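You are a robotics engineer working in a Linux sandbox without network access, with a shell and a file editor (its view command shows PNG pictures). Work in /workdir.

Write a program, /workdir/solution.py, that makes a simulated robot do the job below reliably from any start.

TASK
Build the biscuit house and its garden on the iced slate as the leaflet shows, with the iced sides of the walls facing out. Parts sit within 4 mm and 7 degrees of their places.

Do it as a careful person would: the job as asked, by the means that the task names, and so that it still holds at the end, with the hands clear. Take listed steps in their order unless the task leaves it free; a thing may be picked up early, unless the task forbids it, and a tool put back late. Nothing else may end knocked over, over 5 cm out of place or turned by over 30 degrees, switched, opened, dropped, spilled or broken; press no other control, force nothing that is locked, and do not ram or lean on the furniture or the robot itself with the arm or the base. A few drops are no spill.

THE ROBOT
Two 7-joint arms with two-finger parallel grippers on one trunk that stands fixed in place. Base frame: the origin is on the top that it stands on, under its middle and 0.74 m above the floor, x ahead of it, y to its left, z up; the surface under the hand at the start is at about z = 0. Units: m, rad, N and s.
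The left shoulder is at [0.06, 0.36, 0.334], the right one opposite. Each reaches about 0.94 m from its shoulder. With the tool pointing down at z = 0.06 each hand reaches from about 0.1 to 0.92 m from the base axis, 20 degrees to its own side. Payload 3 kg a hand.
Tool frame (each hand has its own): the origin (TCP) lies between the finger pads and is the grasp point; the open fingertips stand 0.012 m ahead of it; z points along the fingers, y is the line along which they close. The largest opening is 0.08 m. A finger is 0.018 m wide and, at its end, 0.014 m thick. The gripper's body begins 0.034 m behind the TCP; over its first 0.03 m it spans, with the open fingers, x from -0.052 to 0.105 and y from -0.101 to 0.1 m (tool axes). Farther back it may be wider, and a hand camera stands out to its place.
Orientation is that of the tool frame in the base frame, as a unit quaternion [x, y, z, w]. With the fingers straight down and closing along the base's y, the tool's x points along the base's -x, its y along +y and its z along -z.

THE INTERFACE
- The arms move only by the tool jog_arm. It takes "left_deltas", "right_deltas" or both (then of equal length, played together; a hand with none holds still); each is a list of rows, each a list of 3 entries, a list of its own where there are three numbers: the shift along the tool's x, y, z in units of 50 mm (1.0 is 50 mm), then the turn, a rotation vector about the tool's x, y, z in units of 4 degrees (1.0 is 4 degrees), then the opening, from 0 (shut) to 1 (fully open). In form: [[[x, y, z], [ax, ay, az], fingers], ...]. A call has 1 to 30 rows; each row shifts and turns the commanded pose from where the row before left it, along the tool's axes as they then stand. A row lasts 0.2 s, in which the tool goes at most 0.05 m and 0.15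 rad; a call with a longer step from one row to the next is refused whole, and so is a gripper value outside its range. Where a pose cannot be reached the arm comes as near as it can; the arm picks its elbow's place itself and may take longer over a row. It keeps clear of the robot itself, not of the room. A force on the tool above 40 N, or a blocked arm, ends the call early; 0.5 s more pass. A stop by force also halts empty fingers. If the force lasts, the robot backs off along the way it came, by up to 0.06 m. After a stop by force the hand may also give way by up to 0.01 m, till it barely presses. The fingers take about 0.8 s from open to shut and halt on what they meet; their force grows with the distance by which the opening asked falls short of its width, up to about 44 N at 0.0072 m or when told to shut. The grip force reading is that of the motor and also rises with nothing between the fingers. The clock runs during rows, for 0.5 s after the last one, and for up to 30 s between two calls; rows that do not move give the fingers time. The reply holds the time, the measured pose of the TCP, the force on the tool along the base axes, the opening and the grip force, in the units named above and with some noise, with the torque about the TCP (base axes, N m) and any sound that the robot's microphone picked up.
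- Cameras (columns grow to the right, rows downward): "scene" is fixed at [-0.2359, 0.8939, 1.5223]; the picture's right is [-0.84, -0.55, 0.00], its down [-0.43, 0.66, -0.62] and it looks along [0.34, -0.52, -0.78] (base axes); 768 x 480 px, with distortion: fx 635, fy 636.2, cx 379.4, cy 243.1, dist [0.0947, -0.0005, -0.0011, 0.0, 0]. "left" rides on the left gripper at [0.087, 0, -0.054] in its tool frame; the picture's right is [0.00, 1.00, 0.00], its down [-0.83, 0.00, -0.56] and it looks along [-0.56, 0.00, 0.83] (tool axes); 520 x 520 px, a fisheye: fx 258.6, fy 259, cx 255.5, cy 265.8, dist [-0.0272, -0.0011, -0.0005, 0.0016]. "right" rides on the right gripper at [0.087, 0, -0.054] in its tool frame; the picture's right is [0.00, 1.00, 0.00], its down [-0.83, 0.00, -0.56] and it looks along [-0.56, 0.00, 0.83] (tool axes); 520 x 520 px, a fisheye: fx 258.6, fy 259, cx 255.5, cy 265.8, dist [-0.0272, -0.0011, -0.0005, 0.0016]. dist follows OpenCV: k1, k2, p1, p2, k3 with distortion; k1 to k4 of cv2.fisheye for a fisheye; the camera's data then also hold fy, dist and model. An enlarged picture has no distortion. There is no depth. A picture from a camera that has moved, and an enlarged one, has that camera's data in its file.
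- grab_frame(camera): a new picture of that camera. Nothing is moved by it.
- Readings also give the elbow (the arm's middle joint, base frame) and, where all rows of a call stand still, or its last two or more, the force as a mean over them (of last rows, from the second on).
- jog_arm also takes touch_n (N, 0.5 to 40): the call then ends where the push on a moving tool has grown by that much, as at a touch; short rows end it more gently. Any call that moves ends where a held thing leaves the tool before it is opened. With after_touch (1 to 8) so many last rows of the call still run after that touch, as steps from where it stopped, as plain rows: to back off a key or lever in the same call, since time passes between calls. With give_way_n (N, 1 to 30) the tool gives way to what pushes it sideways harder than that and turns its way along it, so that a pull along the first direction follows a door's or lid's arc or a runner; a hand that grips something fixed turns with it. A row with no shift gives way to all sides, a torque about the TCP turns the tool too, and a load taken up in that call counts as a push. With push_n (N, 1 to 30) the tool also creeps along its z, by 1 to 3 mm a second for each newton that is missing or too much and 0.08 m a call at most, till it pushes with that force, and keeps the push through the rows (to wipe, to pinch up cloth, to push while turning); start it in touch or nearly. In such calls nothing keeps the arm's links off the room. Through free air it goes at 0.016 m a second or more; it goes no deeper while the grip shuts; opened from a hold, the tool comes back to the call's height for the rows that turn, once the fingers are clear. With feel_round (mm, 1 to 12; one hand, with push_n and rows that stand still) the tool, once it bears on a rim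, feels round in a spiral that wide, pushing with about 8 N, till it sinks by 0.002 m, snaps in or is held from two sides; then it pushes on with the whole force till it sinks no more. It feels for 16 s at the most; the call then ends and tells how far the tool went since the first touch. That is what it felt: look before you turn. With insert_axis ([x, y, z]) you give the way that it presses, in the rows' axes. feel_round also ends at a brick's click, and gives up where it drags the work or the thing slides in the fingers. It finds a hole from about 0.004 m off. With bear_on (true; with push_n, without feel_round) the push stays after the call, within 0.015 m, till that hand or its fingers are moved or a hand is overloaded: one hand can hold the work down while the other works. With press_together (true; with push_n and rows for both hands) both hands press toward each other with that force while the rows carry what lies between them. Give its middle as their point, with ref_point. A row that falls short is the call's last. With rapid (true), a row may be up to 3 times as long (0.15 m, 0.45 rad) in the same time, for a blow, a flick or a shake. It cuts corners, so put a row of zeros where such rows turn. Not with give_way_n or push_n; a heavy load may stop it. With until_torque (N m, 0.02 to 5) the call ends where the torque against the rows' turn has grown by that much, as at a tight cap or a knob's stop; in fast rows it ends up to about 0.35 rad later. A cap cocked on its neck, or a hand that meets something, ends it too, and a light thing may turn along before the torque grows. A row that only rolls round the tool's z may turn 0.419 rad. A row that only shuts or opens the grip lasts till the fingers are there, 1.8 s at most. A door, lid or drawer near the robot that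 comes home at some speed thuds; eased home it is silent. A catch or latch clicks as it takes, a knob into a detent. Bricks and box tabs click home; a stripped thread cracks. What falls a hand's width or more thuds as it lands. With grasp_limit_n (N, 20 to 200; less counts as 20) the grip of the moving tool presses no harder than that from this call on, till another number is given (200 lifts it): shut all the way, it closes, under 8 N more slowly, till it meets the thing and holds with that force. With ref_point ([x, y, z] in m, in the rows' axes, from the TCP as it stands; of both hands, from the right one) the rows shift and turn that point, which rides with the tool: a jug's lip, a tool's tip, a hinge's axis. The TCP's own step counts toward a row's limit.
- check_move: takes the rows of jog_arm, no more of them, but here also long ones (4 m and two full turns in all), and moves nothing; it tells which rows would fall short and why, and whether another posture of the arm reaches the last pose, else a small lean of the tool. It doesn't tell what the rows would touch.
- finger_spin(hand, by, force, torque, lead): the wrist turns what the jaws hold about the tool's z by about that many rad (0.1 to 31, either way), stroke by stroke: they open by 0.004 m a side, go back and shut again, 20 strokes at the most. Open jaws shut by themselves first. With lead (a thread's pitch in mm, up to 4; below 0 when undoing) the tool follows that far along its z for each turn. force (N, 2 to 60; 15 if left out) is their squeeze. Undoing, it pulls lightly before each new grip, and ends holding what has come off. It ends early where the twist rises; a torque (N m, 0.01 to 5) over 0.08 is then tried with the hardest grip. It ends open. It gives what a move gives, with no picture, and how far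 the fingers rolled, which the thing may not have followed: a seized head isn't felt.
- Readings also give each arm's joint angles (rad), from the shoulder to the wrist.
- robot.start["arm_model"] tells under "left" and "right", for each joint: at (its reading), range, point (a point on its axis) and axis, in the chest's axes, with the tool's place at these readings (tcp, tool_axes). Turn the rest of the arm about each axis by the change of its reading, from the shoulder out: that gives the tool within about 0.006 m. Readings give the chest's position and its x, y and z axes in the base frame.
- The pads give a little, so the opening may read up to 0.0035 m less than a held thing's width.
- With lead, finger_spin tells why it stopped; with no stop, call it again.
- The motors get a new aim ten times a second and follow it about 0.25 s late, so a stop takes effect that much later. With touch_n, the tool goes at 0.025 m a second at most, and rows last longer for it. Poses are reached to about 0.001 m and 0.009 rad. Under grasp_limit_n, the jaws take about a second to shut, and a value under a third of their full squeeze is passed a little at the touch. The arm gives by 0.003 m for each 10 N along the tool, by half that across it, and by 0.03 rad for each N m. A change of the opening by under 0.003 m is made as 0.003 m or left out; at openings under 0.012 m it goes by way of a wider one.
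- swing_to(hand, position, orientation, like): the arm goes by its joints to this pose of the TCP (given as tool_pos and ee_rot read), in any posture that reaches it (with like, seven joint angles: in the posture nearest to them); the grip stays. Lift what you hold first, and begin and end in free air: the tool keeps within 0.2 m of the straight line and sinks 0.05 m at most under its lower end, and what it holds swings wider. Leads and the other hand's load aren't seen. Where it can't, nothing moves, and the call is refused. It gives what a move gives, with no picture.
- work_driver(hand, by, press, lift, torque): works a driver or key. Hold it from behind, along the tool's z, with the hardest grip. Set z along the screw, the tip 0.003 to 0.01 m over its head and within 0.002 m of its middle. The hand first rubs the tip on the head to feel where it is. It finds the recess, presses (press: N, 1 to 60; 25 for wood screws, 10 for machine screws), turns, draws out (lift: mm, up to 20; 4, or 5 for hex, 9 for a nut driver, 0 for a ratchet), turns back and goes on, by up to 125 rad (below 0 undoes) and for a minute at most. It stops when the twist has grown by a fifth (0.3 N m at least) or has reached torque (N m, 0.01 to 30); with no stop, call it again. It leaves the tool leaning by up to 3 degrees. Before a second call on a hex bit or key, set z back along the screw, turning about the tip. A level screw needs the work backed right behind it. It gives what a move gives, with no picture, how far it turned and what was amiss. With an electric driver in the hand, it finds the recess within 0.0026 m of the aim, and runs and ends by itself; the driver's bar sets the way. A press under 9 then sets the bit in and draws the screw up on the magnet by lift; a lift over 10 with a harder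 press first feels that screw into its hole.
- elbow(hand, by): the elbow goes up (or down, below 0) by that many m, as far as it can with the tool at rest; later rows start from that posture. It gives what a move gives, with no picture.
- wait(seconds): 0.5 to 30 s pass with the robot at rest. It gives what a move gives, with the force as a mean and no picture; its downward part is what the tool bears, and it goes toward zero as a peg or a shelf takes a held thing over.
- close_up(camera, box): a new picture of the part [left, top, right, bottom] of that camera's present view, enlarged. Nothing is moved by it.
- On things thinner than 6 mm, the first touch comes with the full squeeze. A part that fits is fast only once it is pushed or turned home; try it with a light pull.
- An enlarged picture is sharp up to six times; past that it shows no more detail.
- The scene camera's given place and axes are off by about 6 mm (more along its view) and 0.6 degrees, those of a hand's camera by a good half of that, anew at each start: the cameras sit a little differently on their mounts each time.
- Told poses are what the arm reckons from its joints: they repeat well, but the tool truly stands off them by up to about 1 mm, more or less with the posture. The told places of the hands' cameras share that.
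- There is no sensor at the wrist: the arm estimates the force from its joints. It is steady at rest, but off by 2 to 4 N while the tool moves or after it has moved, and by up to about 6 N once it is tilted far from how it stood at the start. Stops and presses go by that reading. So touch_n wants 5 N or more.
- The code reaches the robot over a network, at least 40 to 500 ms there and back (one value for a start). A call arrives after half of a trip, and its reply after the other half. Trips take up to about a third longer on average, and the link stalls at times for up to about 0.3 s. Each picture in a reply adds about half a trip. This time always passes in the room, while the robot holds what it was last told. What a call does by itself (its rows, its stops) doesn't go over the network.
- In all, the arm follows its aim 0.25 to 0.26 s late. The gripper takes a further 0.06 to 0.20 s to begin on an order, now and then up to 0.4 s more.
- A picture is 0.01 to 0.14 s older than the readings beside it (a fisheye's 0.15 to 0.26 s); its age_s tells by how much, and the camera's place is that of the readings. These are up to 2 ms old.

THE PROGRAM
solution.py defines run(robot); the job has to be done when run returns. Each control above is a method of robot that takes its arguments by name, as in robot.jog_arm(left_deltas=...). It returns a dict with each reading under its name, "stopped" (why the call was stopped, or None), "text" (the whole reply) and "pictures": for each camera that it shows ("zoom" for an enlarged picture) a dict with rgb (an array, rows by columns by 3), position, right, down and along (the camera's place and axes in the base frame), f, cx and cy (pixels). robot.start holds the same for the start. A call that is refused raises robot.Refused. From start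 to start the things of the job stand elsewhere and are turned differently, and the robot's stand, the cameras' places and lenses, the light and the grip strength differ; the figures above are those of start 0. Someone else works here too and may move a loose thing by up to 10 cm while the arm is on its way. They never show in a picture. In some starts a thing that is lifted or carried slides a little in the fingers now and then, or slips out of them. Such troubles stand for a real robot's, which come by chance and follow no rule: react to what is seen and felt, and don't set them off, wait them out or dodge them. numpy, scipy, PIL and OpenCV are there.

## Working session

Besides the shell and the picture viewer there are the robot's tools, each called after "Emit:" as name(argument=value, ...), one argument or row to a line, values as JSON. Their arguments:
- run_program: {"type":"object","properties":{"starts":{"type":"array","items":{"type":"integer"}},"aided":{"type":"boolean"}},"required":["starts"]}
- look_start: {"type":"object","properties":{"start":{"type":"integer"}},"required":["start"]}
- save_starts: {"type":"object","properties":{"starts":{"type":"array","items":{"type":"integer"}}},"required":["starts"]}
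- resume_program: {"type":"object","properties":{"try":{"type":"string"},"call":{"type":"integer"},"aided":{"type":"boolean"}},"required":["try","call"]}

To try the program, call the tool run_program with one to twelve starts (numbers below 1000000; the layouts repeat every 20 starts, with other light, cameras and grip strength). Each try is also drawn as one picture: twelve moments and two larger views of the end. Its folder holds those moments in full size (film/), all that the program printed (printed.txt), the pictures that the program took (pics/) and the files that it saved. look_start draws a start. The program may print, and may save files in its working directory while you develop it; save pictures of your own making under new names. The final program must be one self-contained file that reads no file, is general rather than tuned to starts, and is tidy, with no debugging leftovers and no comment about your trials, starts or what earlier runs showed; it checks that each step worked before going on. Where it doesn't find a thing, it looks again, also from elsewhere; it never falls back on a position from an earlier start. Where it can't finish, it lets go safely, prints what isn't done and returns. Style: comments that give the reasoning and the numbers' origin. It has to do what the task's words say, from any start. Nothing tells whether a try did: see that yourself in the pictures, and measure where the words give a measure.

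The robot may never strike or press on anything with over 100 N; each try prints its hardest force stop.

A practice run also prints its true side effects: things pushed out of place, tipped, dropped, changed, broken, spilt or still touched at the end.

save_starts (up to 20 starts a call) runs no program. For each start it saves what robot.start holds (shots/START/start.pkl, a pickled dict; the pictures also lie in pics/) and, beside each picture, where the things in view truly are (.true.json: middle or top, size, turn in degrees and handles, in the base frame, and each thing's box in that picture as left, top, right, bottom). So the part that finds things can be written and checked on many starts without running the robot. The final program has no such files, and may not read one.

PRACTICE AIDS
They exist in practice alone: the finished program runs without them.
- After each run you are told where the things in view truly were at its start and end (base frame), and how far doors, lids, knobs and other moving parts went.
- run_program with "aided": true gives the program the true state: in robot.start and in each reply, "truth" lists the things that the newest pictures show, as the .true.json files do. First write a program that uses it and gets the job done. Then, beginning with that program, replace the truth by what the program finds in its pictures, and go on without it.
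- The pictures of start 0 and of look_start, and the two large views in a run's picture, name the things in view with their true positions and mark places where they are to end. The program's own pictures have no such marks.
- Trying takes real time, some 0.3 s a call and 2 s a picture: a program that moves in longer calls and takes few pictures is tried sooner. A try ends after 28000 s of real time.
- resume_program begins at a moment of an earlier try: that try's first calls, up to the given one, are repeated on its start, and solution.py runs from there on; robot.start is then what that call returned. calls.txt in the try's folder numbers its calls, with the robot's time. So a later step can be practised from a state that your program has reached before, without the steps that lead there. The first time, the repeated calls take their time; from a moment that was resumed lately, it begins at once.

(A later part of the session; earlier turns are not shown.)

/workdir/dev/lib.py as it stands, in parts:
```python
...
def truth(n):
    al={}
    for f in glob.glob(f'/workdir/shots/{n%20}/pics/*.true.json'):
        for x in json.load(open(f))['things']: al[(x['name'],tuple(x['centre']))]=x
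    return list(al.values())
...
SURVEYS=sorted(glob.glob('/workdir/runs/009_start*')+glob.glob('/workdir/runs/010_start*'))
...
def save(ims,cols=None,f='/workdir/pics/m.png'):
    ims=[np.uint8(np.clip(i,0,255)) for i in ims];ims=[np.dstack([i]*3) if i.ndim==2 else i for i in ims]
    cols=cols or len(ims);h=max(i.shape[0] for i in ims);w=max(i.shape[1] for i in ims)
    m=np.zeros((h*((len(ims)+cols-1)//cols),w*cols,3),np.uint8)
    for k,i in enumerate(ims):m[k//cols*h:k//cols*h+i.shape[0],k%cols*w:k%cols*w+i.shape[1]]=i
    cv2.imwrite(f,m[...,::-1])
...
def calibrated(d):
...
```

```bash
cd /workdir && cat src/f_slate.py src/g_parts.py
```

```text
# ---------------------------------------------------------------- fitting models to edges

def edge_normals(view, points, tangents, outward):
    """The pixels of edge points, and the edge's outward normals in the picture."""
    pixels = view.project(points)
    normals = unit(view.project(points + 1e-4 * tangents) - pixels)[:, ::-1] * [1, -1]
    return pixels, normals * np.sign(((view.project(points + 1e-4 * outward) - pixels) * normals).sum(1))[:, None]


def profiles(view, image, points, tangents, outward, reach):
    """The image across each edge point, from inside to outside, averaged a little along the edge.
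    Gives the points' pixels, their normals, the offsets along those, and the values there."""
    pixels, normals = edge_normals(view, points, tangents, outward)
    along = normals[:, ::-1] * [1, -1]
    offsets = np.arange(-math.ceil(reach) - 3, math.ceil(reach) + 3.1, 0.5)
    spots = (pixels[:, None, None] + offsets[:, None, None] * normals[:, None, None]
             + np.arange(-2, 3)[:, None] * along[:, None, None])
    return pixels, normals, offsets, sample(image, spots).mean(2)


def peaks(strength, offsets, reach, weight=1.0):
    """In each row the best peak (near ones preferred): its offset and its weighted strength."""
    middle = strength[:, 1:-1]
    is_peak = (middle >= strength[:, :-2]) & (middle > strength[:, 2:]) & (np.abs(offsets[1:-1]) <= reach)
    rated = is_peak * middle * (weight * np.exp(-0.5 * (offsets / reach) ** 2))[..., 1:-1]
    rows, best = np.arange(len(rated)), rated.argmax(1)
    a, b, c = (strength[rows, best + i] for i in range(3))
    return offsets[best + 1] + 0.25 * np.clip((a - c) / np.minimum(a - 2 * b + c, -1e-9), -1, 1), rated[rows, best]


def slope(values):
    """The rise over 1.5 px along each profile."""
    kernel = np.float32([[-1, -2, -2, 0, 2, 2, 1]]) / 5
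    return cv2.filter2D(values, -1, kernel, borderType=cv2.BORDER_REPLICATE)


class Matches:
    """Edge points of a model (in its own frame) and where one view shows them."""

    def __init__(self, view, pose, points, pixels, normals, reach, expected):
        self.view, self.points, self.pixels, self.normals = view, points, pixels, normals
        self.expected = expected        # how many points were in sight, matched or not
        size = norm(apply(pose, points) - view.position, axis=1) / view.lens.focal[0]
        # An edge is good to 0.3 px and the models to 0.15 mm; wide searches are trusted less.
        self.spread = np.sqrt(0.3 ** 2 + (0.00015 / size) ** 2 + (reach / 6) ** 2)

    def misses(self, pose):
        """How far off the model is at this pose, in units of the expected spread."""
        return ((self.view.project(apply(pose, self.points)) - self.pixels) * self.normals).sum(1) / self.spread


def softened(misses):
    """Residuals whose squares add up to Cauchy's loss, so that wrong matches count little.
    Neighbouring edge points err together: about four of them are worth one measurement."""
    return 0.5 * np.sign(misses) * np.sqrt(np.log1p(misses ** 2))


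def solve(residuals, spreads):
    """The numbers that make the residuals least, each held near zero by its expected spread."""
    return spreads * least_squares(lambda u: np.r_[residuals(u * spreads), u], np.zeros(len(spreads)),
                                   method="lm", xtol=1e-3, ftol=1e-4, max_nfev=25 * len(spreads)).x


# ---------------------------------------------------------------- the slate and the cameras' calibration

CELL = 0.003
BENCH = np.stack(np.meshgrid(np.arange(0.05, 0.62, CELL), np.arange(-0.64, 0.66, CELL), [0.0],
                             indexing="ij"), -1)[:, :, 0]      # where the hands can work on the table


def from_above(view, image, height):
    """An image of the view laid on the bench at this height, and where that holds."""
    pixels = view.project(BENCH + height * Z)
    return sample(image, pixels), view.is_open(pixels)


def within(x, y, half, grow=0.0, middle=(0, 0)):
    return (np.abs(x - middle[0]) < half[0] + grow) & (np.abs(y - middle[1]) < half[1] + grow)


def match_pattern(image, pattern, turns, radius):
    """For each spot of the bench, how well a pattern of weights fits the image, and at which turn."""
    half = int(radius / CELL)
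    u, v = np.mgrid[-half:half + 1, -half:half + 1] * CELL
    padded = cv2.copyMakeBorder(np.float32(image), half, half, half, half, cv2.BORDER_CONSTANT)
    best, yaws = np.full(image.shape, -np.inf), np.zeros(image.shape)
    for yaw in turns:
        c, s = math.cos(yaw), math.sin(yaw)
        scores = cv2.matchTemplate(padded, np.float32(pattern(c * u + s * v, c * v - s * u)), cv2.TM_CCORR)
        best, yaws = np.maximum(best, scores), np.where(scores > best, yaw, yaws)
    return best, yaws


def best_spot(scores, yaws):
    cell = np.unravel_index(scores.argmax(), scores.shape)
    return planar(*BENCH[cell], yaws[cell])


def slate_pattern(x, y):
    """White icing, a darker band round it, and the house's dark groove, which tells the ends apart."""
    groove = within(x, y, FLOOR_HALF, 0.007, HOUSE) & ~within(x, y, FLOOR_HALF, 0.001, HOUSE)
    icing = within(x, y, ICING_HALF) & ~groove
    band = within(x, y, ICING_HALF, 0.012) & ~within(x, y, ICING_HALF)
    return icing / icing.sum() - 0.7 * band / band.sum() - 0.3 * groove / groove.sum()


def spot_slate(view):
    """The slate's rough pose. Blue light sets the icing off from all the wood."""
    blue, seen = from_above(view, np.float32(view.rgb[..., 2]), ICING_TOP)
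    blue = np.where(seen, blue / np.percentile(blue[seen], 95), 0.7)
    return best_spot(*match_pattern(np.minimum(blue, 1) - 0.7, slate_pattern, around(120), 0.18))


def slate_edges(eye):
    """The outlines of icing and slate as seen from a point in the slate's frame: a side that faces
    it ends at its foot, the others at their top. Gives points, tangents, outward and the sign of
    the step in brightness."""
    rows = []
    for half, foot, top, step in ((ICING_HALF, SLATE_TOP, ICING_TOP, -1), (SLATE_HALF, 0, SLATE_TOP, 1)):
        for outward in (X, Y, -X, -Y):
            tangent = np.cross(Z, outward)
            distance, length = np.abs(outward[:2]) @ half, np.abs(tangent[:2]) @ half
            middle = distance * outward + (foot if eye @ outward > distance else top) * Z
            rows += [np.r_[middle + s * tangent, tangent, outward, step]
                     for s in np.arange(0.005 - length, length - 0.004, 0.005)]
    return np.split(np.array(rows), [3, 6, 9], 1)


def match_slate(view, slate, reach, solids):
    """Looks for the slate's edges within `reach` (m) of where they should be."""
    points, tangents, outward, step = slate_edges(apply(inv(slate), view.position))
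    R = slate[:3, :3].T
    reach = max(1.5, reach / view.pixel_size(slate[:3, 3]))
    pixels, normals, offsets, values = profiles(view, view.rgb.mean(2, dtype=np.float32), apply(slate, points),
                                                tangents @ R, outward @ R, reach)
    offset, strength = peaks(slope(values) * step, offsets, reach)
    seen = view.sees(apply(slate, points), solids)
    good = seen & (strength > 5)
    return Matches(view, slate, points[good], (pixels + offset[:, None] * normals)[good], normals[good],
                   reach, seen.sum())


def agreement(matches, pose):
    """The share of the edge points in sight that the pictures show where this pose puts them."""
    hits = sum((np.abs(m.misses(pose)) < 2.5).sum() for m in matches)
    return hits / max(sum(m.expected for m in matches), 12)


def fit_slate(view, slate, solids=Solids(), reach=0.003):
    """The slate's pose as this one view shows it, and how well it agrees. Height and tilt give a
    little, since each posture of the arm has its own error of up to 1 mm."""
    spreads = np.array([0.02, 0.02, 0.001, radians(0.15), radians(0.15), radians(5)])
    pose = slate
    for width in (reach, reach / 2, 0.001, 0.0006):
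        matches = match_slate(view, pose, width, solids)
        pose = slate @ nudge(solve(lambda six: softened(matches.misses(slate @ nudge(six))), spreads))
    return pose, agreement([matches], pose)


def calibrate(eye, views, slate):
    """Finds the camera's true place on the hand, at which all views agree on the slate's pose;
    gives that pose. The robot's data allow for about 3.5 mm and 0.35 degrees."""
    spreads = np.array([0.003] * 3 + [radians(0.4)] * 3 + [0.02, 0.02, 0.0003, 1e-6, 1e-6, radians(5)])

    def residuals(numbers):
        eye.correction = nudge(numbers[:6])
        return np.concatenate([softened(m.misses(slate @ nudge(numbers[6:])) / 2) for m in matches])

    pose = slate
    for reach in (0.012, 0.007, 0.004, 0.002, 0.0015):
        matches = [match_slate(view, pose, reach, Solids()) for view in views]
        numbers = solve(residuals, spreads)
        eye.correction, pose = nudge(numbers[:6]), slate @ nudge(numbers[6:])
    return pose


def white_of(views, slate):
    """The icing's colour. Where the picture is burnt out, its shaded parts still give the hue."""
    spots = apply(slate, np.stack(np.meshgrid(np.linspace(-0.12, 0.12, 120), np.linspace(-0.09, 0.09, 90),
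                                              [ICING_TOP]), -1).reshape(-1, 3))
    colours = np.concatenate([sample(np.float32(v.rgb), v.project(spots[v.sees(spots)])) for v in views])
    level = np.median(colours[:, 1])
    unburnt = colours[(colours.max(1) < 245) & (colours[:, 1] > 0.6 * level)]
    return np.float32(level * np.median(unburnt / unburnt[:, 1:2], 0))

# ---------------------------------------------------------------- measuring a part

def outline(kind, pose, view):
    """Points, tangents and outward directions of the part's outline in this view, in its own frame."""
    mesh = kind.mesh
    sight = apply(inv(pose), view.position) - mesh.points
    rim = ((mesh.normals_a * sight).sum(1) > 0) != ((mesh.normals_b * sight).sum(1) > 0)
    return mesh.points[rim], mesh.tangents[rim], (mesh.normals_a + mesh.normals_b)[rim]


def silhouette(kind, pose, view):
    mask = np.zeros(view.rgb.shape[:2], np.uint8)
    corners = view.project(apply(pose, np.concatenate(kind.mesh.faces)))
    corners = np.int32(16 * np.clip(corners, -2000, 2000))
    for face in np.split(corners, np.cumsum([len(f) for f in kind.mesh.faces])[:-1]):
        cv2.fillPoly(mask, [face], 1, shift=4)
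    return mask


def match_part(kind, pose, view, reach, solids):
    """Looks for the part's outline within `reach` (m): steps in colour that have its colour inside."""
    points, tangents, outward = outline(kind, pose, view)
    R = pose[:3, :3].T
    reach = max(1.5, reach / view.pixel_size(apply(pose, kind.middle)))
    image = np.dstack([np.float32(view.rgb), view.likeness(kind.colours)])
    pixels, normals, offsets, values = profiles(view, image, apply(pose, points), tangents @ R, outward @ R, reach)
    own = cv2.blur(values[..., 3], (3, 1))
    inside, outside = np.roll(own, 5, 1), np.roll(own, -5, 1)
    offset, strength = peaks(norm(slope(values[..., :3]), axis=2), offsets, reach, inside * (1 - 0.8 * outside))
    seen = view.sees(apply(pose, points), solids) & (sample(silhouette(kind, pose, view), pixels + 2 * normals) == 0)
    good = seen & (strength > 2)
    return Matches(view, pose, points[good], (pixels + offset[:, None] * normals)[good], normals[good],
                   reach, seen.sum())


def refine(kind, pose, views, spreads, solids, frame=None, reach=0.003):
    """Fits the part's outline in all views; gives its pose and how well they agree with it.
    `spreads` are the shifts and turns to be expected in `frame` (by default at the part's middle)."""
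    frame = pose @ shift(*kind.middle) if frame is None else frame
    in_frame = inv(frame) @ pose
    for width in (reach, reach / 2, 0.001, 0.0007):
        matches = [match_part(kind, pose, view, width, solids) for view in views]
        six = solve(lambda six: np.concatenate([softened(m.misses(frame @ nudge(six) @ in_frame)) for m in matches]),
                    np.array(spreads))
        pose = frame @ nudge(six) @ in_frame
    return pose, agreement(matches, pose)


def search(kind, poses, shifts, views, solids):
    """Tries each pose at each shift. Gives the best score and pose; a score of 1 means the part's
    colour all along the inside of its outline and nowhere outside."""
    scores, counts = np.zeros((len(poses), len(shifts))), np.zeros((len(poses), 1))
    for view in views:
        middle = apply(poses[0], kind.middle)
        size = view.pixel_size(middle)
        image = cv2.GaussianBlur(view.likeness(kind.colours), (0, 0), max(0.7, 0.001 / size))
        moves = (view.project(middle + shifts) - view.project(middle))[:, None]
        for i, pose in enumerate(poses):
            edge = outline(kind, pose, view)
            points, tangents, outward = (a[::len(a) // 50 + 1] @ pose[:3, :3].T for a in edge)
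            pixels, normals = edge_normals(view, points + pose[:3, 3], tangents, outward)
            seen = view.is_open(pixels) & ~solids.hide(view.position, points + pose[:3, 3])
            pixels, across = pixels[seen] + moves, max(1.5, 0.002 / size) * normals[seen]
            scores[i] += (sample(image, pixels - across) - sample(image, pixels + across)).sum(1)
            counts[i] += seen.sum()
    scores /= np.maximum(counts, 20)
    i, j = np.unravel_index(scores.argmax(), scores.shape)
    return scores[i, j], shift(*shifts[j]) @ poses[i]


def lattice(*axes):
    return np.stack(np.meshgrid(*axes), -1).reshape(-1, 3)


def steps(half, step):
    return np.arange(-half, half + step / 2, step)


def quality(kind, pose, agreed, views, solids):
    """0.4 to 0.7 for a part where it is, under 0.3 for any other fit."""
    return agreed * search(kind, [pose], np.zeros((1, 3)), views, solids)[0]


# ---------------------------------------------------------------- finding things on the bench

def evidence(views, colours, height, known=()):
    """How well all views agree that these colours lie at this height over each spot of the bench.
    A view counts by the number of its pixels there, and not where it shows a known part."""
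    total = weights = 0.0
    for view in views:
        unexplained = 1 - sum((silhouette(part.kind, part.pose, view) for part in known), np.uint8(0)).clip(0, 1)
        image = np.dstack(np.broadcast_arrays(view.likeness(colours), np.float32(unexplained)))
        values, seen = from_above(view, image, height)
        weight = seen * values[..., 1] * (view.lens.focal[0] / ((BENCH - view.position) ** 2).sum(2)) ** 2
        total, weights = total + weight * np.log(0.15 + 0.85 * values[..., 0]), weights + weight
    return np.where(weights > 1, (np.exp(total / np.maximum(weights, 1)) - 0.15) / 0.85, 0)


def likely_spots(kind, image, area, count):
    """The poses at which the part's footprint fits that evidence best."""
    def pattern(x, y):
        distance = kind.solids.distance(np.dstack([x, y, 0 * x + kind.slice]))
        inside, ring = distance < 0.0005, (distance > 0.004) & (distance < 0.010)
        return inside / inside.sum() - ring / ring.sum()

    turns = [0.0] if len(kind.turns) > 2 else np.radians(np.arange(0, 180, 4))
    scores, yaws = match_pattern(image, pattern, turns, kind.radius + 0.012)
    scores[~area], spots = 0, []
    while len(spots) < count and scores.max() > 0.1:
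        spots.append(best_spot(scores, yaws))
        scores[kind.solids.at(spots[-1]).distance(BENCH + kind.slice * Z) < 0.012] = 0
    return spots


def stances(kind, spot):
    """The ways the part may rest at a spot, as lists of poses: upright first; then, for a loose
    part, lying on its side or (a star) leaning on a board's edge."""
    if not kind.is_loose:
        return [[spot @ turn(yaw * Z) for yaw in np.radians([0] if kind.is_round else [-6, -3, 0, 3, 6])]]
    if kind.is_round:
        lying = shift(z=kind.mesh.points[:, 0].max()) @ ALONG_X @ shift(*-kind.middle)
        return [[spot], [spot @ turn(yaw * Z) @ lying for yaw in around(12)]]
    upright = [turn(yaw * Z) for yaw in np.radians([0, 15, 30, 45])]
    leaning = [turn(a * Z) @ shift(z=0.005) @ turn(0.35 * Y) @ turn(-a * Z) for a in around(6)]
    return [[spot @ T for T in upright], [spot @ lean @ T for lean in leaning for T in upright]]


def examine(kind, spot, views, solids):
    """The best fit of this kind of part near a spot where it might rest, as (quality, pose)."""
    middle = apply(spot, kind.slice * Z)
    views = sorted((v for v in views if v.sees(middle[None])[0]), key=lambda v: v.pixel_size(middle))[:5]
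    solids = solids.near(middle, 0.15)
    shifts = lattice(steps(0.009, 0.003), steps(0.009, 0.003), [0])
    best = 0.0, spot
    for rank, poses in enumerate(stances(kind, spot) if views else []):
        score, pose = search(kind, poses, shifts, views, solids + kind.rack.at(poses[0]))
        for _ in range(0 if kind.is_loose else 2):      # a long part's spot may be far off along it
            score, pose = search(kind, stances(kind, pose)[0], shifts, views, solids + kind.rack.at(pose))
        if score > max(0.12, 0.8 * best[0]):
            tilt = 0.2 if rank else 0.02
            pose, agreed = refine(kind, pose, views, [0.005, 0.005, 0.005 if rank else 0.0005, tilt, tilt, 0.1],
                                  solids + kind.rack.at(pose), reach=0.004)
            rating = quality(kind, pose, agreed, views, solids + kind.rack.at(pose)) * (0.9 if rank else 1)
            best = max(best, (rating, pose), key=lambda fit: fit[0])
    return best


def decoration(part, views, solids):
    """The shares of icing and of red on a biscuit's front (first row) and back."""
    x, z = np.meshgrid(steps(0.03, 0.001), np.arange(0.014, 0.046, 0.001))
    shares = []
    for side in (-1, 1):
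        points = apply(part.pose, np.c_[x.ravel(), np.full(x.size, side * 0.004), z.ravel()])
        totals = np.array([0, 0, 100.0])
        for view in views:
            facing = unit(view.position - part.middle) @ part.pose[:3, 1] * side
            if facing > 0.15:
                pixels = view.project(points[view.sees(points, solids)])
                weight = facing * (0.001 / view.pixel_size(part.middle)) ** 2
                totals += weight * np.array([sample(view.likeness("sugar"), pixels).sum(),
                                             sample(view.likeness("red"), pixels).sum(), len(pixels)])
        shares.append(totals[:2] / totals[2])
    return np.array(shares)


def find_boards(views):
    """The two boards that the parts come on, by their paler wood."""
    def pattern(x, y):
        inside = within(x, y, BOARD_HALF) & ~within(x, y, BOARD_HALF, -0.015)
        band = within(x, y, BOARD_HALF, 0.015) & ~within(x, y, BOARD_HALF)
        return inside / inside.sum() - band / band.sum()

    paler = evidence(views, "board", BOARD_TOP) - evidence(views, "table", BOARD_TOP)
    scores, yaws = match_pattern(paler, pattern, np.radians(np.arange(0, 180, 1.5)), 0.215)
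    return [best_spot(np.where(side * BENCH[..., 1] > 0, scores, -1), yaws) for side in (1, -1)]


def find_table_edges(views, boards):
    """The y at which the table's wood ends, going outwards from the left and from the right board."""
    xs, ys = BENCH[:, 0, 0], BENCH[0, :, 1]
    is_wood = np.median(evidence(views, "table board wafer biscuit", 0.0)[(0.15 < xs) & (xs < 0.5)], 0) > 0.25
    return [side * np.min(side * ys[~is_wood & (side * (ys - board[1, 3]) > BOARD_HALF[1] + 0.03)], initial=0.66)
            for side, board in zip((1, -1), boards)]


# ---------------------------------------------------------------- what stands where

class Part:
    def __init__(self, kind, pose):
        self.kind, self.pose = kind, pose

    @property
    def middle(self):
        return apply(self.pose, self.kind.middle)

    @property
    def solids(self):
        return self.kind.solids.at(self.pose)


def furniture(far, right):
    """The fixed things round the bench, measured from the boards' far edge and the table's right one."""
    return union([
        box((-1, 1), (-1, -0.005), (0, 0.115)), box((-1, 1), (-1, -0.07), (0, 0.28)),     # counter, things on it
        box((0.20, 1), (-1, 0.17), (0, 2)),                                               # wall
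        box((0.045, 0.25), (0.10, 0.32), (0, 0.045)),                                     # cloth
        box((0.012, 0.25), (0.32, 0.62), (0, 0.095)),                                     # basket
        box((0, 0.1), (0.62, 1.07), (0, 0.305)).at(shift(0.035) @ turn(radians(31) * Y))  # leaflet
    ]).at(shift(far, right))


class Scene:
    """All that is known to stand on and round the bench."""

    def __init__(self):
        self.slate, self.boards, self.racks, self.parts = None, [], Solids(), []
        self.area = np.ones(BENCH.shape[:2], bool)
        # Until the bench has been seen, the hands stay high and away from its far side and its right.
        self.room = union([box((0, 1.2), 1.2, (-0.1, 0.13)), box((0.58, 1.2), 1.2, (0, 0.27)),
                           box(1.2, (-1.2, -0.54), (0, 0.28)), box((0.65, 1.2), (-1.2, -0.30), (0, 2))])

    def read_bench(self, views):
        self.boards = find_boards(views)
        left, right = find_table_edges(views, self.boards)
        self.room = furniture(max(board[0, 3] for board in self.boards) + BOARD_HALF[0], right)
        self.area = (self.room.distance(BENCH + 0.02 * Z) > 0) & (BENCH[..., 1] < left)
        self.room += box(1.2, 1.2, (-0.1, 0))

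    def solids(self, without=None):
        """Everything but the part in a hand and the one given."""
        return union([self.room, self.racks] + [box(*BOARD_HALF, (0, BOARD_TOP)).at(b) for b in self.boards]
                     + ([] if self.slate is None else [SLATE_SOLIDS.at(self.slate)]) + [self.part_solids(without)])

    def part_solids(self, without=None):
        return union(part.solids for part in self.parts if part is not without)

    def floor(self, point):
        """The height of table, board or icing under a point."""
        tops = [BOARD_TOP for board in self.boards if within(*apply(inv(board), point)[:2], BOARD_HALF)]
        return max(tops + [ICING_TOP * within(*apply(inv(self.slate), point)[:2], ICING_HALF)])

    def find(self, kinds, views, least, near=None):
        """Adds as many of these parts as it finds with at least this quality; a kind may come twice.
        The best fits choose first, so that no wall is taken for a piece of a gable, nor a small
        star for a large one."""
        fits, maps, taken = [], {}, self.part_solids()
        area = self.area if near is None else self.area & (norm(BENCH[..., :2] - near[:2], axis=2) < 0.16)
        for kind in dict.fromkeys(kinds):
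            key = kind.colours, kind.slice + (BOARD_TOP / 2 if kind.is_loose else kind.rest)
            if key not in maps:
                maps[key] = evidence(views, *key, [p for p in self.parts if p.kind.colours == kind.colours])
            count = sum(k.colours == kind.colours for k in kinds) + (1 if kind in STARS else 3)
            for spot in likely_spots(kind, maps[key], area, count):
                height = self.floor(spot[:3, 3]) if kind.is_loose else kind.rest
                fits.append((*examine(kind, raised(spot, height), views, taken), kind))
        found, missing = [], list(kinds)
        for rating, pose, kind in sorted(fits, key=lambda fit: -fit[0]):
            part = Part(kind, pose)
            is_new = kind in missing and self.part_solids().distance(part.middle) > 0.003
            note("fit", kind.name, round(rating, 2), pose[:3, 3].round(4), is_new and rating > least)
            if is_new and rating > least:
                found.append(part)
                missing.remove(kind)
                self.parts.append(part)
                self.racks += kind.rack.at(pose)
        return found
```

```bash
cd /workdir && cat src/h_paths.py dev/e7.py dev/lib.py dev/t15.py
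```

```text
# ---------------------------------------------------------------- ways through the room

TRAVEL_HEIGHT = 0.24    # the finished house is 0.12 high, and a gable hangs 0.08 under the TCP
OPTICAL_AXIS = radians(56)      # below the horizon, with the fingers straight down


def viewpoint(arm, target, heading, pitch, distance):
    """The tool's pose that shows the target from this direction, leaning as little as it can."""
    lean = np.clip(0.0, pitch - OPTICAL_AXIS - radians(22), pitch - OPTICAL_AXIS + radians(8))
    T = tool_down(heading, lean)
    sight = np.r_[math.cos(pitch) * np.array([math.cos(heading), math.sin(heading)]), -math.sin(pitch)]
    T[:3, 3] = target - distance * sight - T[:3, :3] @ arm.eye.mount[:3, 3]
    return T


def at_travel_height(pose):
    return raised(pose, max(0.0, TRAVEL_HEIGHT - pose[2, 3]))


def shortfall(value, wanted):
    """0 where the value is as wanted, rising to 1 where it is nil."""
    return np.clip(1 - value / wanted, 0, None) ** 2


def posture_chain(arm, poses, solids):
    """The best postures for straight moves through these poses, as (cost, postures), or None.

    During such moves the arm keeps near its present posture, so the first one decides them all.
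    """
    kinematics, chain = arm.kinematics, []
    for pose in poses:
        options = kinematics.postures(pose)
        if not len(options):
            return None
        chain.append(options[((chain[-1][:, None] - options) ** 2).sum(2).argmin(1)] if chain else options)
    chain = np.stack(chain, 1)
    chain = chain[(kinematics.slack(chain).min(1) > 0.07)
                  & (np.abs(np.diff(chain, axis=1)).max((1, 2), initial=0) < 1.1)][::2]
    if not len(chain):
        return None
    flat = chain.reshape(-1, 7)
    tools, spheres = kinematics.forward(flat)
    own = kinematics.self_clearance(tools, spheres) - 0.03      # the robot itself stops at about 0.025
    links = (solids.distance(spheres[:, MOVING_LINKS]) - RADII[MOVING_LINKS]).min(1) - 0.01
    cost = (flat ** 2 @ [0.04, 0, 0.12, 0, 0.15, 0, 0] + shortfall(kinematics.slack(flat), 0.35)
            + 2 * shortfall(own, 0.04) + 2 * shortfall(links, 0.04))
    cost[(own < 0) | (links < 0)] = np.inf
    cost = cost.reshape(chain.shape[:2]).max(1) + 0.02 * norm(chain[:, 0] - arm.joints, axis=1)
    return (cost.min(), chain[cost.argmin()]) if np.isfinite(cost.min()) else None


def clearance(arm, joints, solids):
    """How far hand, load and links stay from the solids and from the arm itself, for each posture."""
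    tools, spheres = arm.kinematics.forward(joints)
    skin = np.r_[COARSE_BODY_SKIN, fingers(arm.gap).skin(0.05)]
    if arm.load:
        skin = np.r_[skin, apply(inv(arm.grasp), arm.load.kind.skin[::3])]
    points = skin @ np.swapaxes(tools[:, :3, :3], 1, 2) + tools[:, None, :3, 3]
    return np.min([solids.distance(points).min(1), arm.kinematics.self_clearance(tools, spheres),
                   (solids.distance(spheres[:, MOVING_LINKS]) - RADII[MOVING_LINKS]).min(1)], 0)


def route(arm, goal, solids):
    """Postures that lead to the goal on straight lines between the joint angles, or None."""
    wanted = min(0.035, clearance(arm, [arm.joints, goal], solids).min() - 0.004)

    def is_free(a, b):
        return clearance(arm, np.linspace(a, b, int(norm(b - a) / 0.1) + 3), solids).min() > wanted

    if is_free(arm.joints, goal):
        return [goal]
    chance = np.random.default_rng(0)
    shares = chance.uniform(0.1, 0.9, (500, 7))
    spread = np.linspace(0.2, 0.9, len(shares))[:, None] * chance.normal(size=shares.shape)
    vias = np.clip(arm.joints + shares * (goal - arm.joints) + spread,
                   arm.kinematics.low + 0.1, arm.kinematics.high - 0.1)
    tools = arm.kinematics.forward(vias)[0]
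    for via in vias[(tools[:, 2, 3] > TRAVEL_HEIGHT) & (tools[:, 0, 3] > 0.1)][:200]:
        if clearance(arm, via, solids)[0] > wanted + 0.01 and is_free(arm.joints, via) and is_free(via, goal):
            return [via, goal]
    return None


def pieces(arm, start, end):
    """Cuts a line in joint space so short that swing_to has no reason to leave it: the tool must
    keep within 0.2 m of the straight way and sink less than 0.05 m."""
    path = arm.kinematics.forward(np.linspace(start, end, 11))[0][:, :3, 3]
    bow = norm(path - np.linspace(path[0], path[-1], 11), axis=1).max()
    if bow < 0.12 and path[:, 2].min() > min(path[0, 2], path[-1, 2]) - 0.03:
        return [end]
    return pieces(arm, start, (start + end) / 2) + pieces(arm, (start + end) / 2, end)


class Pilot:
    """Brings the arms from one place to another, clear of the scene and of each other."""

    def __init__(self, scene):
        self.scene = scene

    def fixed_solids(self, arm):
        """What this arm has to keep clear of wherever the other one is put."""
        column = post(0.09, (0, 0.42)).at(shift(*arm.other.kinematics.shoulder[:2]))
        return self.scene.solids() + MAST + column

    def go(self, arm, goal):
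        self.rise(arm)
        postures = route(arm, goal, self.scene.solids() + MAST + arm.other.bodies())
        if postures is None:
            note("no route", arm.hand)
            return False
        return all(arm.swing(joints) for end in postures for joints in pieces(arm, arm.joints, end))

    def rise(self, arm):
        if arm.pose[2, 3] < TRAVEL_HEIGHT - 0.04:
            arm.move(at_travel_height(arm.pose))

    def make_room(self, arm, postures):
        """Parks the other arm at its side of the bench if it is near any of these postures."""
        other = arm.other
        if clearance_between(arm, postures, other.bodies()) > 0.07:
            return
        side = np.sign(other.kinematics.shoulder[1])
        for x, y, z in ((0.36, 0.48, 0.42), (0.20, 0.70, 0.45), (0.02, 0.76, 0.45)):
            pose = shift(x, side * y, z) @ tool_down(side * radians(30))
            chain = posture_chain(other, [pose], self.fixed_solids(other) + arm.bodies())
            if chain and clearance_between(arm, postures, other.bodies(chain[1][0])) > 0.07 \
                    and self.go(other, chain[1][0]):
                return

    def visit(self, arm, postures):
        """Goes to the first posture, with room made for all of them."""
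        self.make_room(arm, postures)
        if self.go(arm, postures[0]):
            return True
        self.make_room(arm, np.linspace(arm.joints, postures[0], 12))
        return self.go(arm, postures[0])

    def go_to_one_of(self, arm, poses, push_aside=True):
        """Goes to the best of these poses; those early in the list are preferred."""
        solids = self.fixed_solids(arm) + (Solids() if push_aside else arm.other.bodies())
        options = []
        for rank, pose in enumerate(poses):
            chain = posture_chain(arm, [pose], solids)
            if chain and clearance(arm, chain[1], solids)[0] > 0.04:
                options.append((chain[0] + 0.15 * rank, rank, chain[1]))
            if options and min(options)[0] < 0.15 * rank:
                break
        return any(self.visit(arm, postures) if push_aside else self.go(arm, postures[0])
                   for _, _, postures in sorted(options)[:3])


def clearance_between(arm, postures, bodies):
    tools, spheres = arm.kinematics.forward(postures)
    points = COARSE_BODY_SKIN @ np.swapaxes(tools[:, :3, :3], 1, 2) + tools[:, None, :3, 3]
    return min(bodies.distance(points).min(), bodies.distance(tools[:, :3, 3]).min() - 0.05,
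               (bodies.distance(spheres[:, MOVING_LINKS]) - RADII[MOVING_LINKS]).min())

import pickle,time
LOG=open('log.txt','w')
def note(*w): print(*w,file=LOG,flush=True)
class Scene0:
    def solids(self):
        return union([box((0,1.2),1.2,(-.1,0.13)),box((0.6,1.2),1.2,(0,0.27)),box(1.2,(-1.2,-.55),(0,.3)),box((.66,1.2),(-1.2,-.30),(0,2))])
def run(robot):
    arms={}
    for h in HANDS: arms[h]=Arm(h,robot,arms)
    pilot=Pilot(Scene0())
    import json,glob,os
    st=int(os.getcwd().split('start')[-1].split('_')[0])%20
    T=[x for f in glob.glob(f'/workdir/shots/{st}/pics/*.true.json') for x in json.load(open(f))['things']]
    slate=np.array([x for x in T if x['name']=='iced slate'][0]['centre'])
    views=[]
    def look(arm,tag,target,heading,pitch,dist,rad=None):
        t=time.process_time()
        c=[viewpoint(arm,np.array(target),radians(heading+dh),radians(pitch+dp),dist+dd) for dp,dd in((0,0),(8,0),(8,.05),(16,0)) for dh in(0,15,-15,30,-30)]
        ok=pilot.go_to_one_of(arm,c)
        note(arm.hand,tag,ok,arm.pose[:3,3].round(3),arm.joints,round(time.process_time()-t,2))
        if ok:
            views.append((arm.hand,tag,arm.snap()))
            if rad:
                views.append((arm.hand,tag+'z',arm.snap(np.array(target)+np.array([[rad,0,0],[-rad,0,0],[0,rad,0],[0,-rad,0]]))))
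    for h,s in(('left',1),('right',-1)):
        a=arms[h]
        look(a,'mid',(.33,.0,0),-s*30,78,.42)
        for hd in(-s*130,-s*40,s*50):
            look(a,'cal',slate,hd,76,.33,.15)
        look(a,'b0',(.42,s*.27,0),0,58,.34,.17)
        look(a,'b1',(.36,s*.30,0),s*90,68,.36,.17)
        look(a,'b2',(.26,s*.40,0),-s*175,72,.36,.17)
        look(a,'b3',(.38,s*.38,0),-s*80,72,.36,.17)
    pickle.dump([(h,t,v.__dict__|{'lens':v.lens.__dict__,'eye':None,'robot_bodies':v.robot_bodies.__dict__}) for h,t,v in views],open('views.pkl','wb'))
import glob,pickle,json,os,sys,time,types
import numpy as np
np.set_printoptions(precision=4,suppress=True,linewidth=170)
for _f in sorted(glob.glob('/workdir/src/*.py')): exec(compile(open(_f).read(),_f,'exec'),globals())
def start_of(n): return pickle.load(open(f'/workdir/shots/{n%20}/start.pkl','rb'))
def truth(n):
    al={}
    for f in glob.glob(f'/workdir/shots/{n%20}/pics/*.true.json'):
        for x in json.load(open(f))['things']: al[(x['name'],tuple(x['centre']))]=x
    return list(al.values())
def thaw(d,eye):
    v=View.__new__(View);v.__dict__.update(d);l=Lens.__new__(Lens);l.__dict__.update(d['lens']);v.lens=l
    b=Solids();b.__dict__.update(d['robot_bodies']);v.robot_bodies=b;v.eye=eye;return v
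def load_survey(d):
    eyes={};out=[]
    for h,t,v in pickle.load(open(d+'/views.pkl','rb')):
        if h not in eyes:
            e=Eye.__new__(Eye);e.mount=inv(v['tool'])@v['told'];e.correction=np.eye(4);e.white=np.ones(3,np.float32);eyes[h]=e
        w=thaw(v,eyes[h]);w.lens.centre=w.lens.centre+(0 if w.lens.bend is None else np.array(FISHEYE_OFFSET));w.tag=t;w.hand=h;out.append(w)
    return out,eyes
SURVEYS=sorted(glob.glob('/workdir/runs/009_start*')+glob.glob('/workdir/runs/010_start*'))
def num(d): return int(d.split('start')[-1].split('_')[0].split('/')[0])
def save(ims,cols=None,f='/workdir/pics/m.png'):
    ims=[np.uint8(np.clip(i,0,255)) for i in ims];ims=[np.dstack([i]*3) if i.ndim==2 else i for i in ims]
    cols=cols or len(ims);h=max(i.shape[0] for i in ims);w=max(i.shape[1] for i in ims)
    m=np.zeros((h*((len(ims)+cols-1)//cols),w*cols,3),np.uint8)
    for k,i in enumerate(ims):m[k//cols*h:k//cols*h+i.shape[0],k%cols*w:k%cols*w+i.shape[1]]=i
    cv2.imwrite(f,m[...,::-1])
def six(T): return np.r_[T[:3,3]*1000,np.degrees(rotvec_of(T))].round(2)
KINDS={'door gable':DOOR_GABLE,'round window gable':WINDOW_GABLE,'biscuit wall':WALL,'biscuit roof':ROOF,'wafer roll':ROLL,'chocolate stick':STICK,'large star biscuit':STARS[0],'medium star biscuit':STARS[1],'small star biscuit':STARS[2],'tiny star biscuit':STARS[3],'meringue tip':TIP,'sugar snowman':SNOWMAN,'biscuit fence':FENCE}
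def true_parts(n):
    out=[]
    for x in truth(n):
        if x['name'] in KINDS:
            k=KINDS[x['name']];y=radians(x['yaw']+(90 if k is ROLL else 0));z=x['centre'][2]-x['size'][2]/2
            out.append((k,planar(*x['centre'][:2],z,y),x))
    return out
def calibrated(d):
    f=d+'/cal.pkl';vs,eyes=load_survey(d)
    if not os.path.exists(f):
        r={}
        for h in HANDS:
            mine=[v for v in vs if v.hand==h]
            s=calibrate(eyes[h],[v for v in mine if v.tag in('mid','calz','b0','b1','b3')],spot_slate(mine[0]));r[h]=(eyes[h].correction,s)
        pickle.dump(r,open(f,'wb'))
    r=pickle.load(open(f,'rb'))
    for h in HANDS:
        eyes[h].correction=r[h][0];g=np.array([(x,y,ICING_TOP) for x in np.arange(.03,.06,.004) for y in np.arange(-.03,.08,.004)])
        eyes[h].white=white_of([v for v in vs if v.hand==h and v.tag=='calz'],r[h][1])
    return vs,eyes,r['left'][1]
def mask(v,k,T):
    m=np.zeros(v.rgb.shape[:2],np.uint8)
    for f in k.mesh.faces: cv2.fillPoly(m,[np.int32(v.project(apply(T,f))*8)],1,shift=3)
    return m

PAL={'biscuit':(200,80,0),'wafer':(255,255,0),'chocolate':(120,0,200),'green':(0,220,0),'meringue':(0,255,255),'sugar':(255,255,255),'red':(255,0,0),'board':(110,110,110),'table':(60,60,60)}
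def classes(v): return sum(v.likeness(k)[...,None]*np.float32(c) for k,c in PAL.items())

def overlay(v,k,T,size=260,solids=Solids(),rad=None):
    c=v.project(apply(T,k.middle));r=(rad or k.radius*1.25)/v.pixel_size(apply(T,k.middle));sc=size/(2*r)
    M=np.float32([[sc,0,size/2-sc*c[0]],[0,sc,size/2-sc*c[1]]]);im=cv2.warpAffine(v.rgb,M,(size,size),flags=cv2.INTER_CUBIC)
    m=match_part(k,T,v,.0007,solids);P=outline(k,T,v)[0]
    for p in v.project(apply(T,P)): cv2.circle(im,tuple(np.int32((M@np.r_[p,1])*8).tolist()),6,(0,0,255),-1,shift=3)
    for p,e in zip(m.pixels,m.misses(T)): cv2.circle(im,tuple(np.int32((M@np.r_[p,1])*8).tolist()),6,(0,255,0) if abs(e)<2.5 else (255,0,0),-1,shift=3)
    return im[::-1,::-1].copy()
from lib import *
import lib
ALL=[p.kind for s in leaflet() for p in s];ALL=[DOOR_GABLE if k is WINDOW_GABLE else k for k in ALL]
for d in [SURVEYS[int(i)] for i in sys.argv[1]]:
    vs,eyes,slate=calibrated(d);P=true_parts(num(d));t0=time.time();L=[]
    def note(*w):L.append(w)
    lib.note=note;vs=[v for v in vs if v.tag[:3]!='cal'];sc=Scene();sc.slate=slate;sc.read_bench(vs)
    F=sc.find(ALL,vs,.33);n1=len(F);miss=list(ALL)
    for f in F:miss.remove(f.kind)
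    if miss:F+=sc.find(miss,vs,.22)
    print(d[-11:],n1,len(F),round(time.time()-t0,1),'missing',[k.name for k in set(ALL) if ALL.count(k)>[f.kind for f in F].count(k)],find_table_edges(vs,sc.boards))
    o=[]
    for f in F:
        k,T=f.kind,f.pose
        c=[(norm(apply(T,k.middle)-x['centre']-(-.01*Z if k is ROOF else 0)),x) for k2,T2,x in P if k2.name[-5:]==k.name[-5:] and (k2 is k or 'gable' in k.name)]
        e=min(c,key=lambda c:c[0]) if c else (np.nan,{'tilt':-1})
        q=[l[2] for l in L if l[1]==k.name and (l[3]==T[:3,3].round(4)).all()][0]
        o.append('%s %.2f %.1f t%d/%d'%(k.name[:6],q,e[0]*1000,np.degrees(np.arccos(T[2,2])),e[1]['tilt']))
    print('  ','; '.join(o))
    print('   rejected:','; '.join('%s %.2f (%.2f,%.2f)'%(l[1][:6],l[2],*l[3][:2]) for l in L if not l[4] and l[2]>.2))
    print('   deco',*[(f.kind.name[0],round(f.pose[0,3],2),round(np.degrees(yaw_of(f.pose))),decoration(f,vs,sc.part_solids(f)).round(2).tolist()) for f in F if f.kind.colours=='biscuit'])
    pickle.dump((sc.boards,sc.room.__dict__,[(f.kind.name,f.pose) for f in F]),open(d+'/scene.pkl','wb'))
```

View /workdir/start0/pics/000_scene.png

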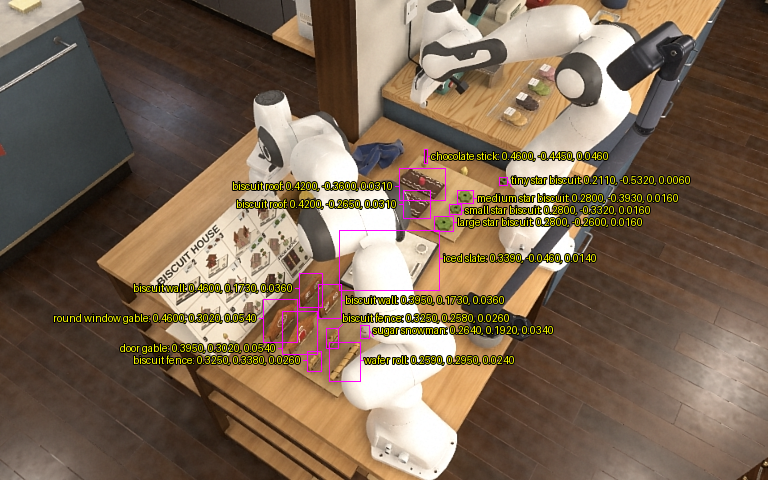

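```bash
cd /workdir && ls pics runs/003_start0/pics | head -80; cd dev; python -c "
from lib import *
for n in range(20):
    T=truth(n)
    print(n,'; '.join('%s %.0f,%.0f y%d'%(''.join(w[:2] for w in x['name'].split()),x['centre'][0]*1000,x['centre'][1]*1000,x['yaw'])+(' T%d'%x['tilt'] if x.get('tilt',0)>2 else '') for x in T if x['name'] in ('iced slate','door gable','round window gable','sugar snowman','chocolate stick','meringue tip','wafer roll') or (n<3)))
"
```

```text
pics:
a.png
b.png
m.png
m0.png
m1.png
m2.png
m3.png

runs/003_start0/pics:
000_left.json
000_left.png
000_right.json
000_right.png
000_scene.json
000_scene.png
003_left.json
003_left.png
004_zoom.json
004_zoom.png
005_zoom.json
005_zoom.png
006_zoom.json
006_zoom.png
007_zoom.json
007_zoom.png
010_left.json
010_left.png
0 icsl 339,-46 y-84; doga 395,302 y-90; biwa 395,173 y-90; biro 420,-265 y-90; bife 325,338 y-90; rowiga 460,302 y-90; biwa 460,173 y-90; biro 420,-360 y-90; bife 325,258 y-90; waro 259,295 y0 T11; susn 264,192 y148; chst 460,-445 y-90; lastbi 280,-260 y-90; mestbi 280,-393 y-90; smstbi 280,-332 y-90; tistbi 211,-532 y-131
1 icsl 332,-46 y-100; doga 395,302 y-90; biwa 395,173 y-90; biro 420,-265 y-90; bife 325,338 y-90; rowiga 460,302 y-90; biwa 460,173 y-90; biro 420,-360 y-90; bife 325,258 y-90; waro 259,295 y0 T11; susn 160,254 y111; chst 460,-445 y-90; lastbi 395,-449 y-169; mestbi 238,-528 y179; smstbi 258,-340 y176; tistbi 280,-450 y-90
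2 icsl 279,-38 y95; doga 395,302 y-90; biwa 395,173 y-90; biro 420,-265 y-90; bife 325,338 y-90; rowiga 460,302 y-90; biwa 460,173 y-90; biro 420,-360 y-90; bife 325,258 y-90; waro 259,295 y0 T11; chst 460,-445 y-90; lastbi 289,-237 y88; mestbi 280,-393 y-90; smstbi 280,-332 y-90; tistbi 256,-534 y-76; meti 495,-454 y-161
3 icsl 344,45 y-92; doga 393,395 y-92; rowiga 458,393 y-92; waro 256,394 y-2 T11; susn 350,310 y-4; chst 460,-345 y-90
4 icsl 322,51 y-23; doga 390,401 y-92; rowiga 455,399 y-92; waro 254,397 y-2 T11; chst 460,-345 y-90; meti 404,-349 y149
5 icsl 339,-48 y91; doga 395,302 y-90; rowiga 460,302 y-90; waro 259,295 y0 T11; susn 243,164 y28; chst 460,-445 y-90
6 icsl 333,65 y-92; doga 395,402 y-90; rowiga 460,402 y-90; waro 259,395 y0 T11; susn 320,499 y-10; chst 460,-345 y-90
7 icsl 318,52 y-28; doga 395,402 y-90; rowiga 460,402 y-90; waro 259,395 y0 T11; susn 261,268 y44; chst 460,-345 y-90
8 icsl 359,54 y-100; doga 395,402 y-90; rowiga 460,402 y-90; waro 259,395 y0 T11; susn 319,260 y-177; chst 460,-345 y-90
9 icsl 307,62 y175; doga 395,402 y-90; rowiga 460,402 y-90; waro 259,395 y0 T11; susn 240,276 y37; chst 457,-326 y-89
10 icsl 266,60 y-22; doga 395,402 y-90; rowiga 460,402 y-90; waro 259,395 y0 T11; susn 350,278 y-5; chst 460,-345 y-90
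11 icsl 282,-49 y145; doga 395,302 y-90; rowiga 460,302 y-90; waro 259,295 y0 T11; chst 460,-445 y-90; meti 447,-517 y-149 T89
12 icsl 266,-45 y178; doga 388,282 y-89; rowiga 453,283 y-89; waro 251,273 y1 T11; susn 293,185 y94; chst 460,-445 y-90
13 icsl 292,60 y1; doga 395,402 y-90; rowiga 460,402 y-90; waro 259,395 y0 T11; susn 307,501 y80; chst 460,-345 y-90; meti 316,-357 y-175
14 icsl 329,71 y-11; doga 395,402 y-90; rowiga 460,402 y-90; waro 259,395 y0 T11; susn 362,504 y6; chst 460,-345 y-90
15 icsl 299,5 y-14; doga 395,344 y-91; rowiga 460,343 y-91; waro 259,339 y-1 T11; chst 460,-395 y-90; meti 461,-427 y-60
16 icsl 264,73 y12; doga 395,402 y-90; rowiga 460,402 y-90; waro 259,395 y0 T11; chst 460,-345 y-90; meti 319,-203 y1
17 icsl 281,-42 y-168; doga 345,302 y-90; rowiga 410,302 y-90; waro 209,295 y0 T11; susn 153,225 y91; chst 410,-445 y-90
18 icsl 344,52 y-100; doga 395,402 y-90; rowiga 460,402 y-90; waro 259,395 y0 T11; susn 312,250 y-124; chst 460,-345 y-90
19 icsl 336,63 y9; doga 392,386 y-91; rowiga 457,385 y-91; waro 256,381 y-1 T11; susn 316,509 y169; chst 444,-334 y-93
```

```bash
cd /workdir/dev && python -c "
from lib import *
vs,eyes,slate=calibrated(SURVEYS[0])
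print([(v.hand[0],v.tag) for v in vs])
sel=[v for v in vs if (v.hand,v.tag) in (('left','b1z'),('right','b1z'),('left','b3z'))]+[[v for v in vs if v.tag=='calz'][1]]
save([v.rgb[::-1,::-1] for v in sel],2)
"
```

```text
[('l', 'mid'), ('l', 'cal'), ('l', 'calz'), ('l', 'cal'), ('l', 'calz'), ('l', 'cal'), ('l', 'calz'), ('l', 'b0'), ('l', 'b0z'), ('l', 'b1'), ('l', 'b1z'), ('l', 'b2'), ('l', 'b2z'), ('l', 'b3'), ('l', 'b3z'), ('r', 'mid'), ('r', 'cal'), ('r', 'calz'), ('r', 'cal'), ('r', 'calz'), ('r', 'cal'), ('r', 'calz'), ('r', 'b0'), ('r', 'b0z'), ('r', 'b1'), ('r', 'b1z'), ('r', 'b2'), ('r', 'b2z'), ('r', 'b3'), ('r', 'b3z')]
```

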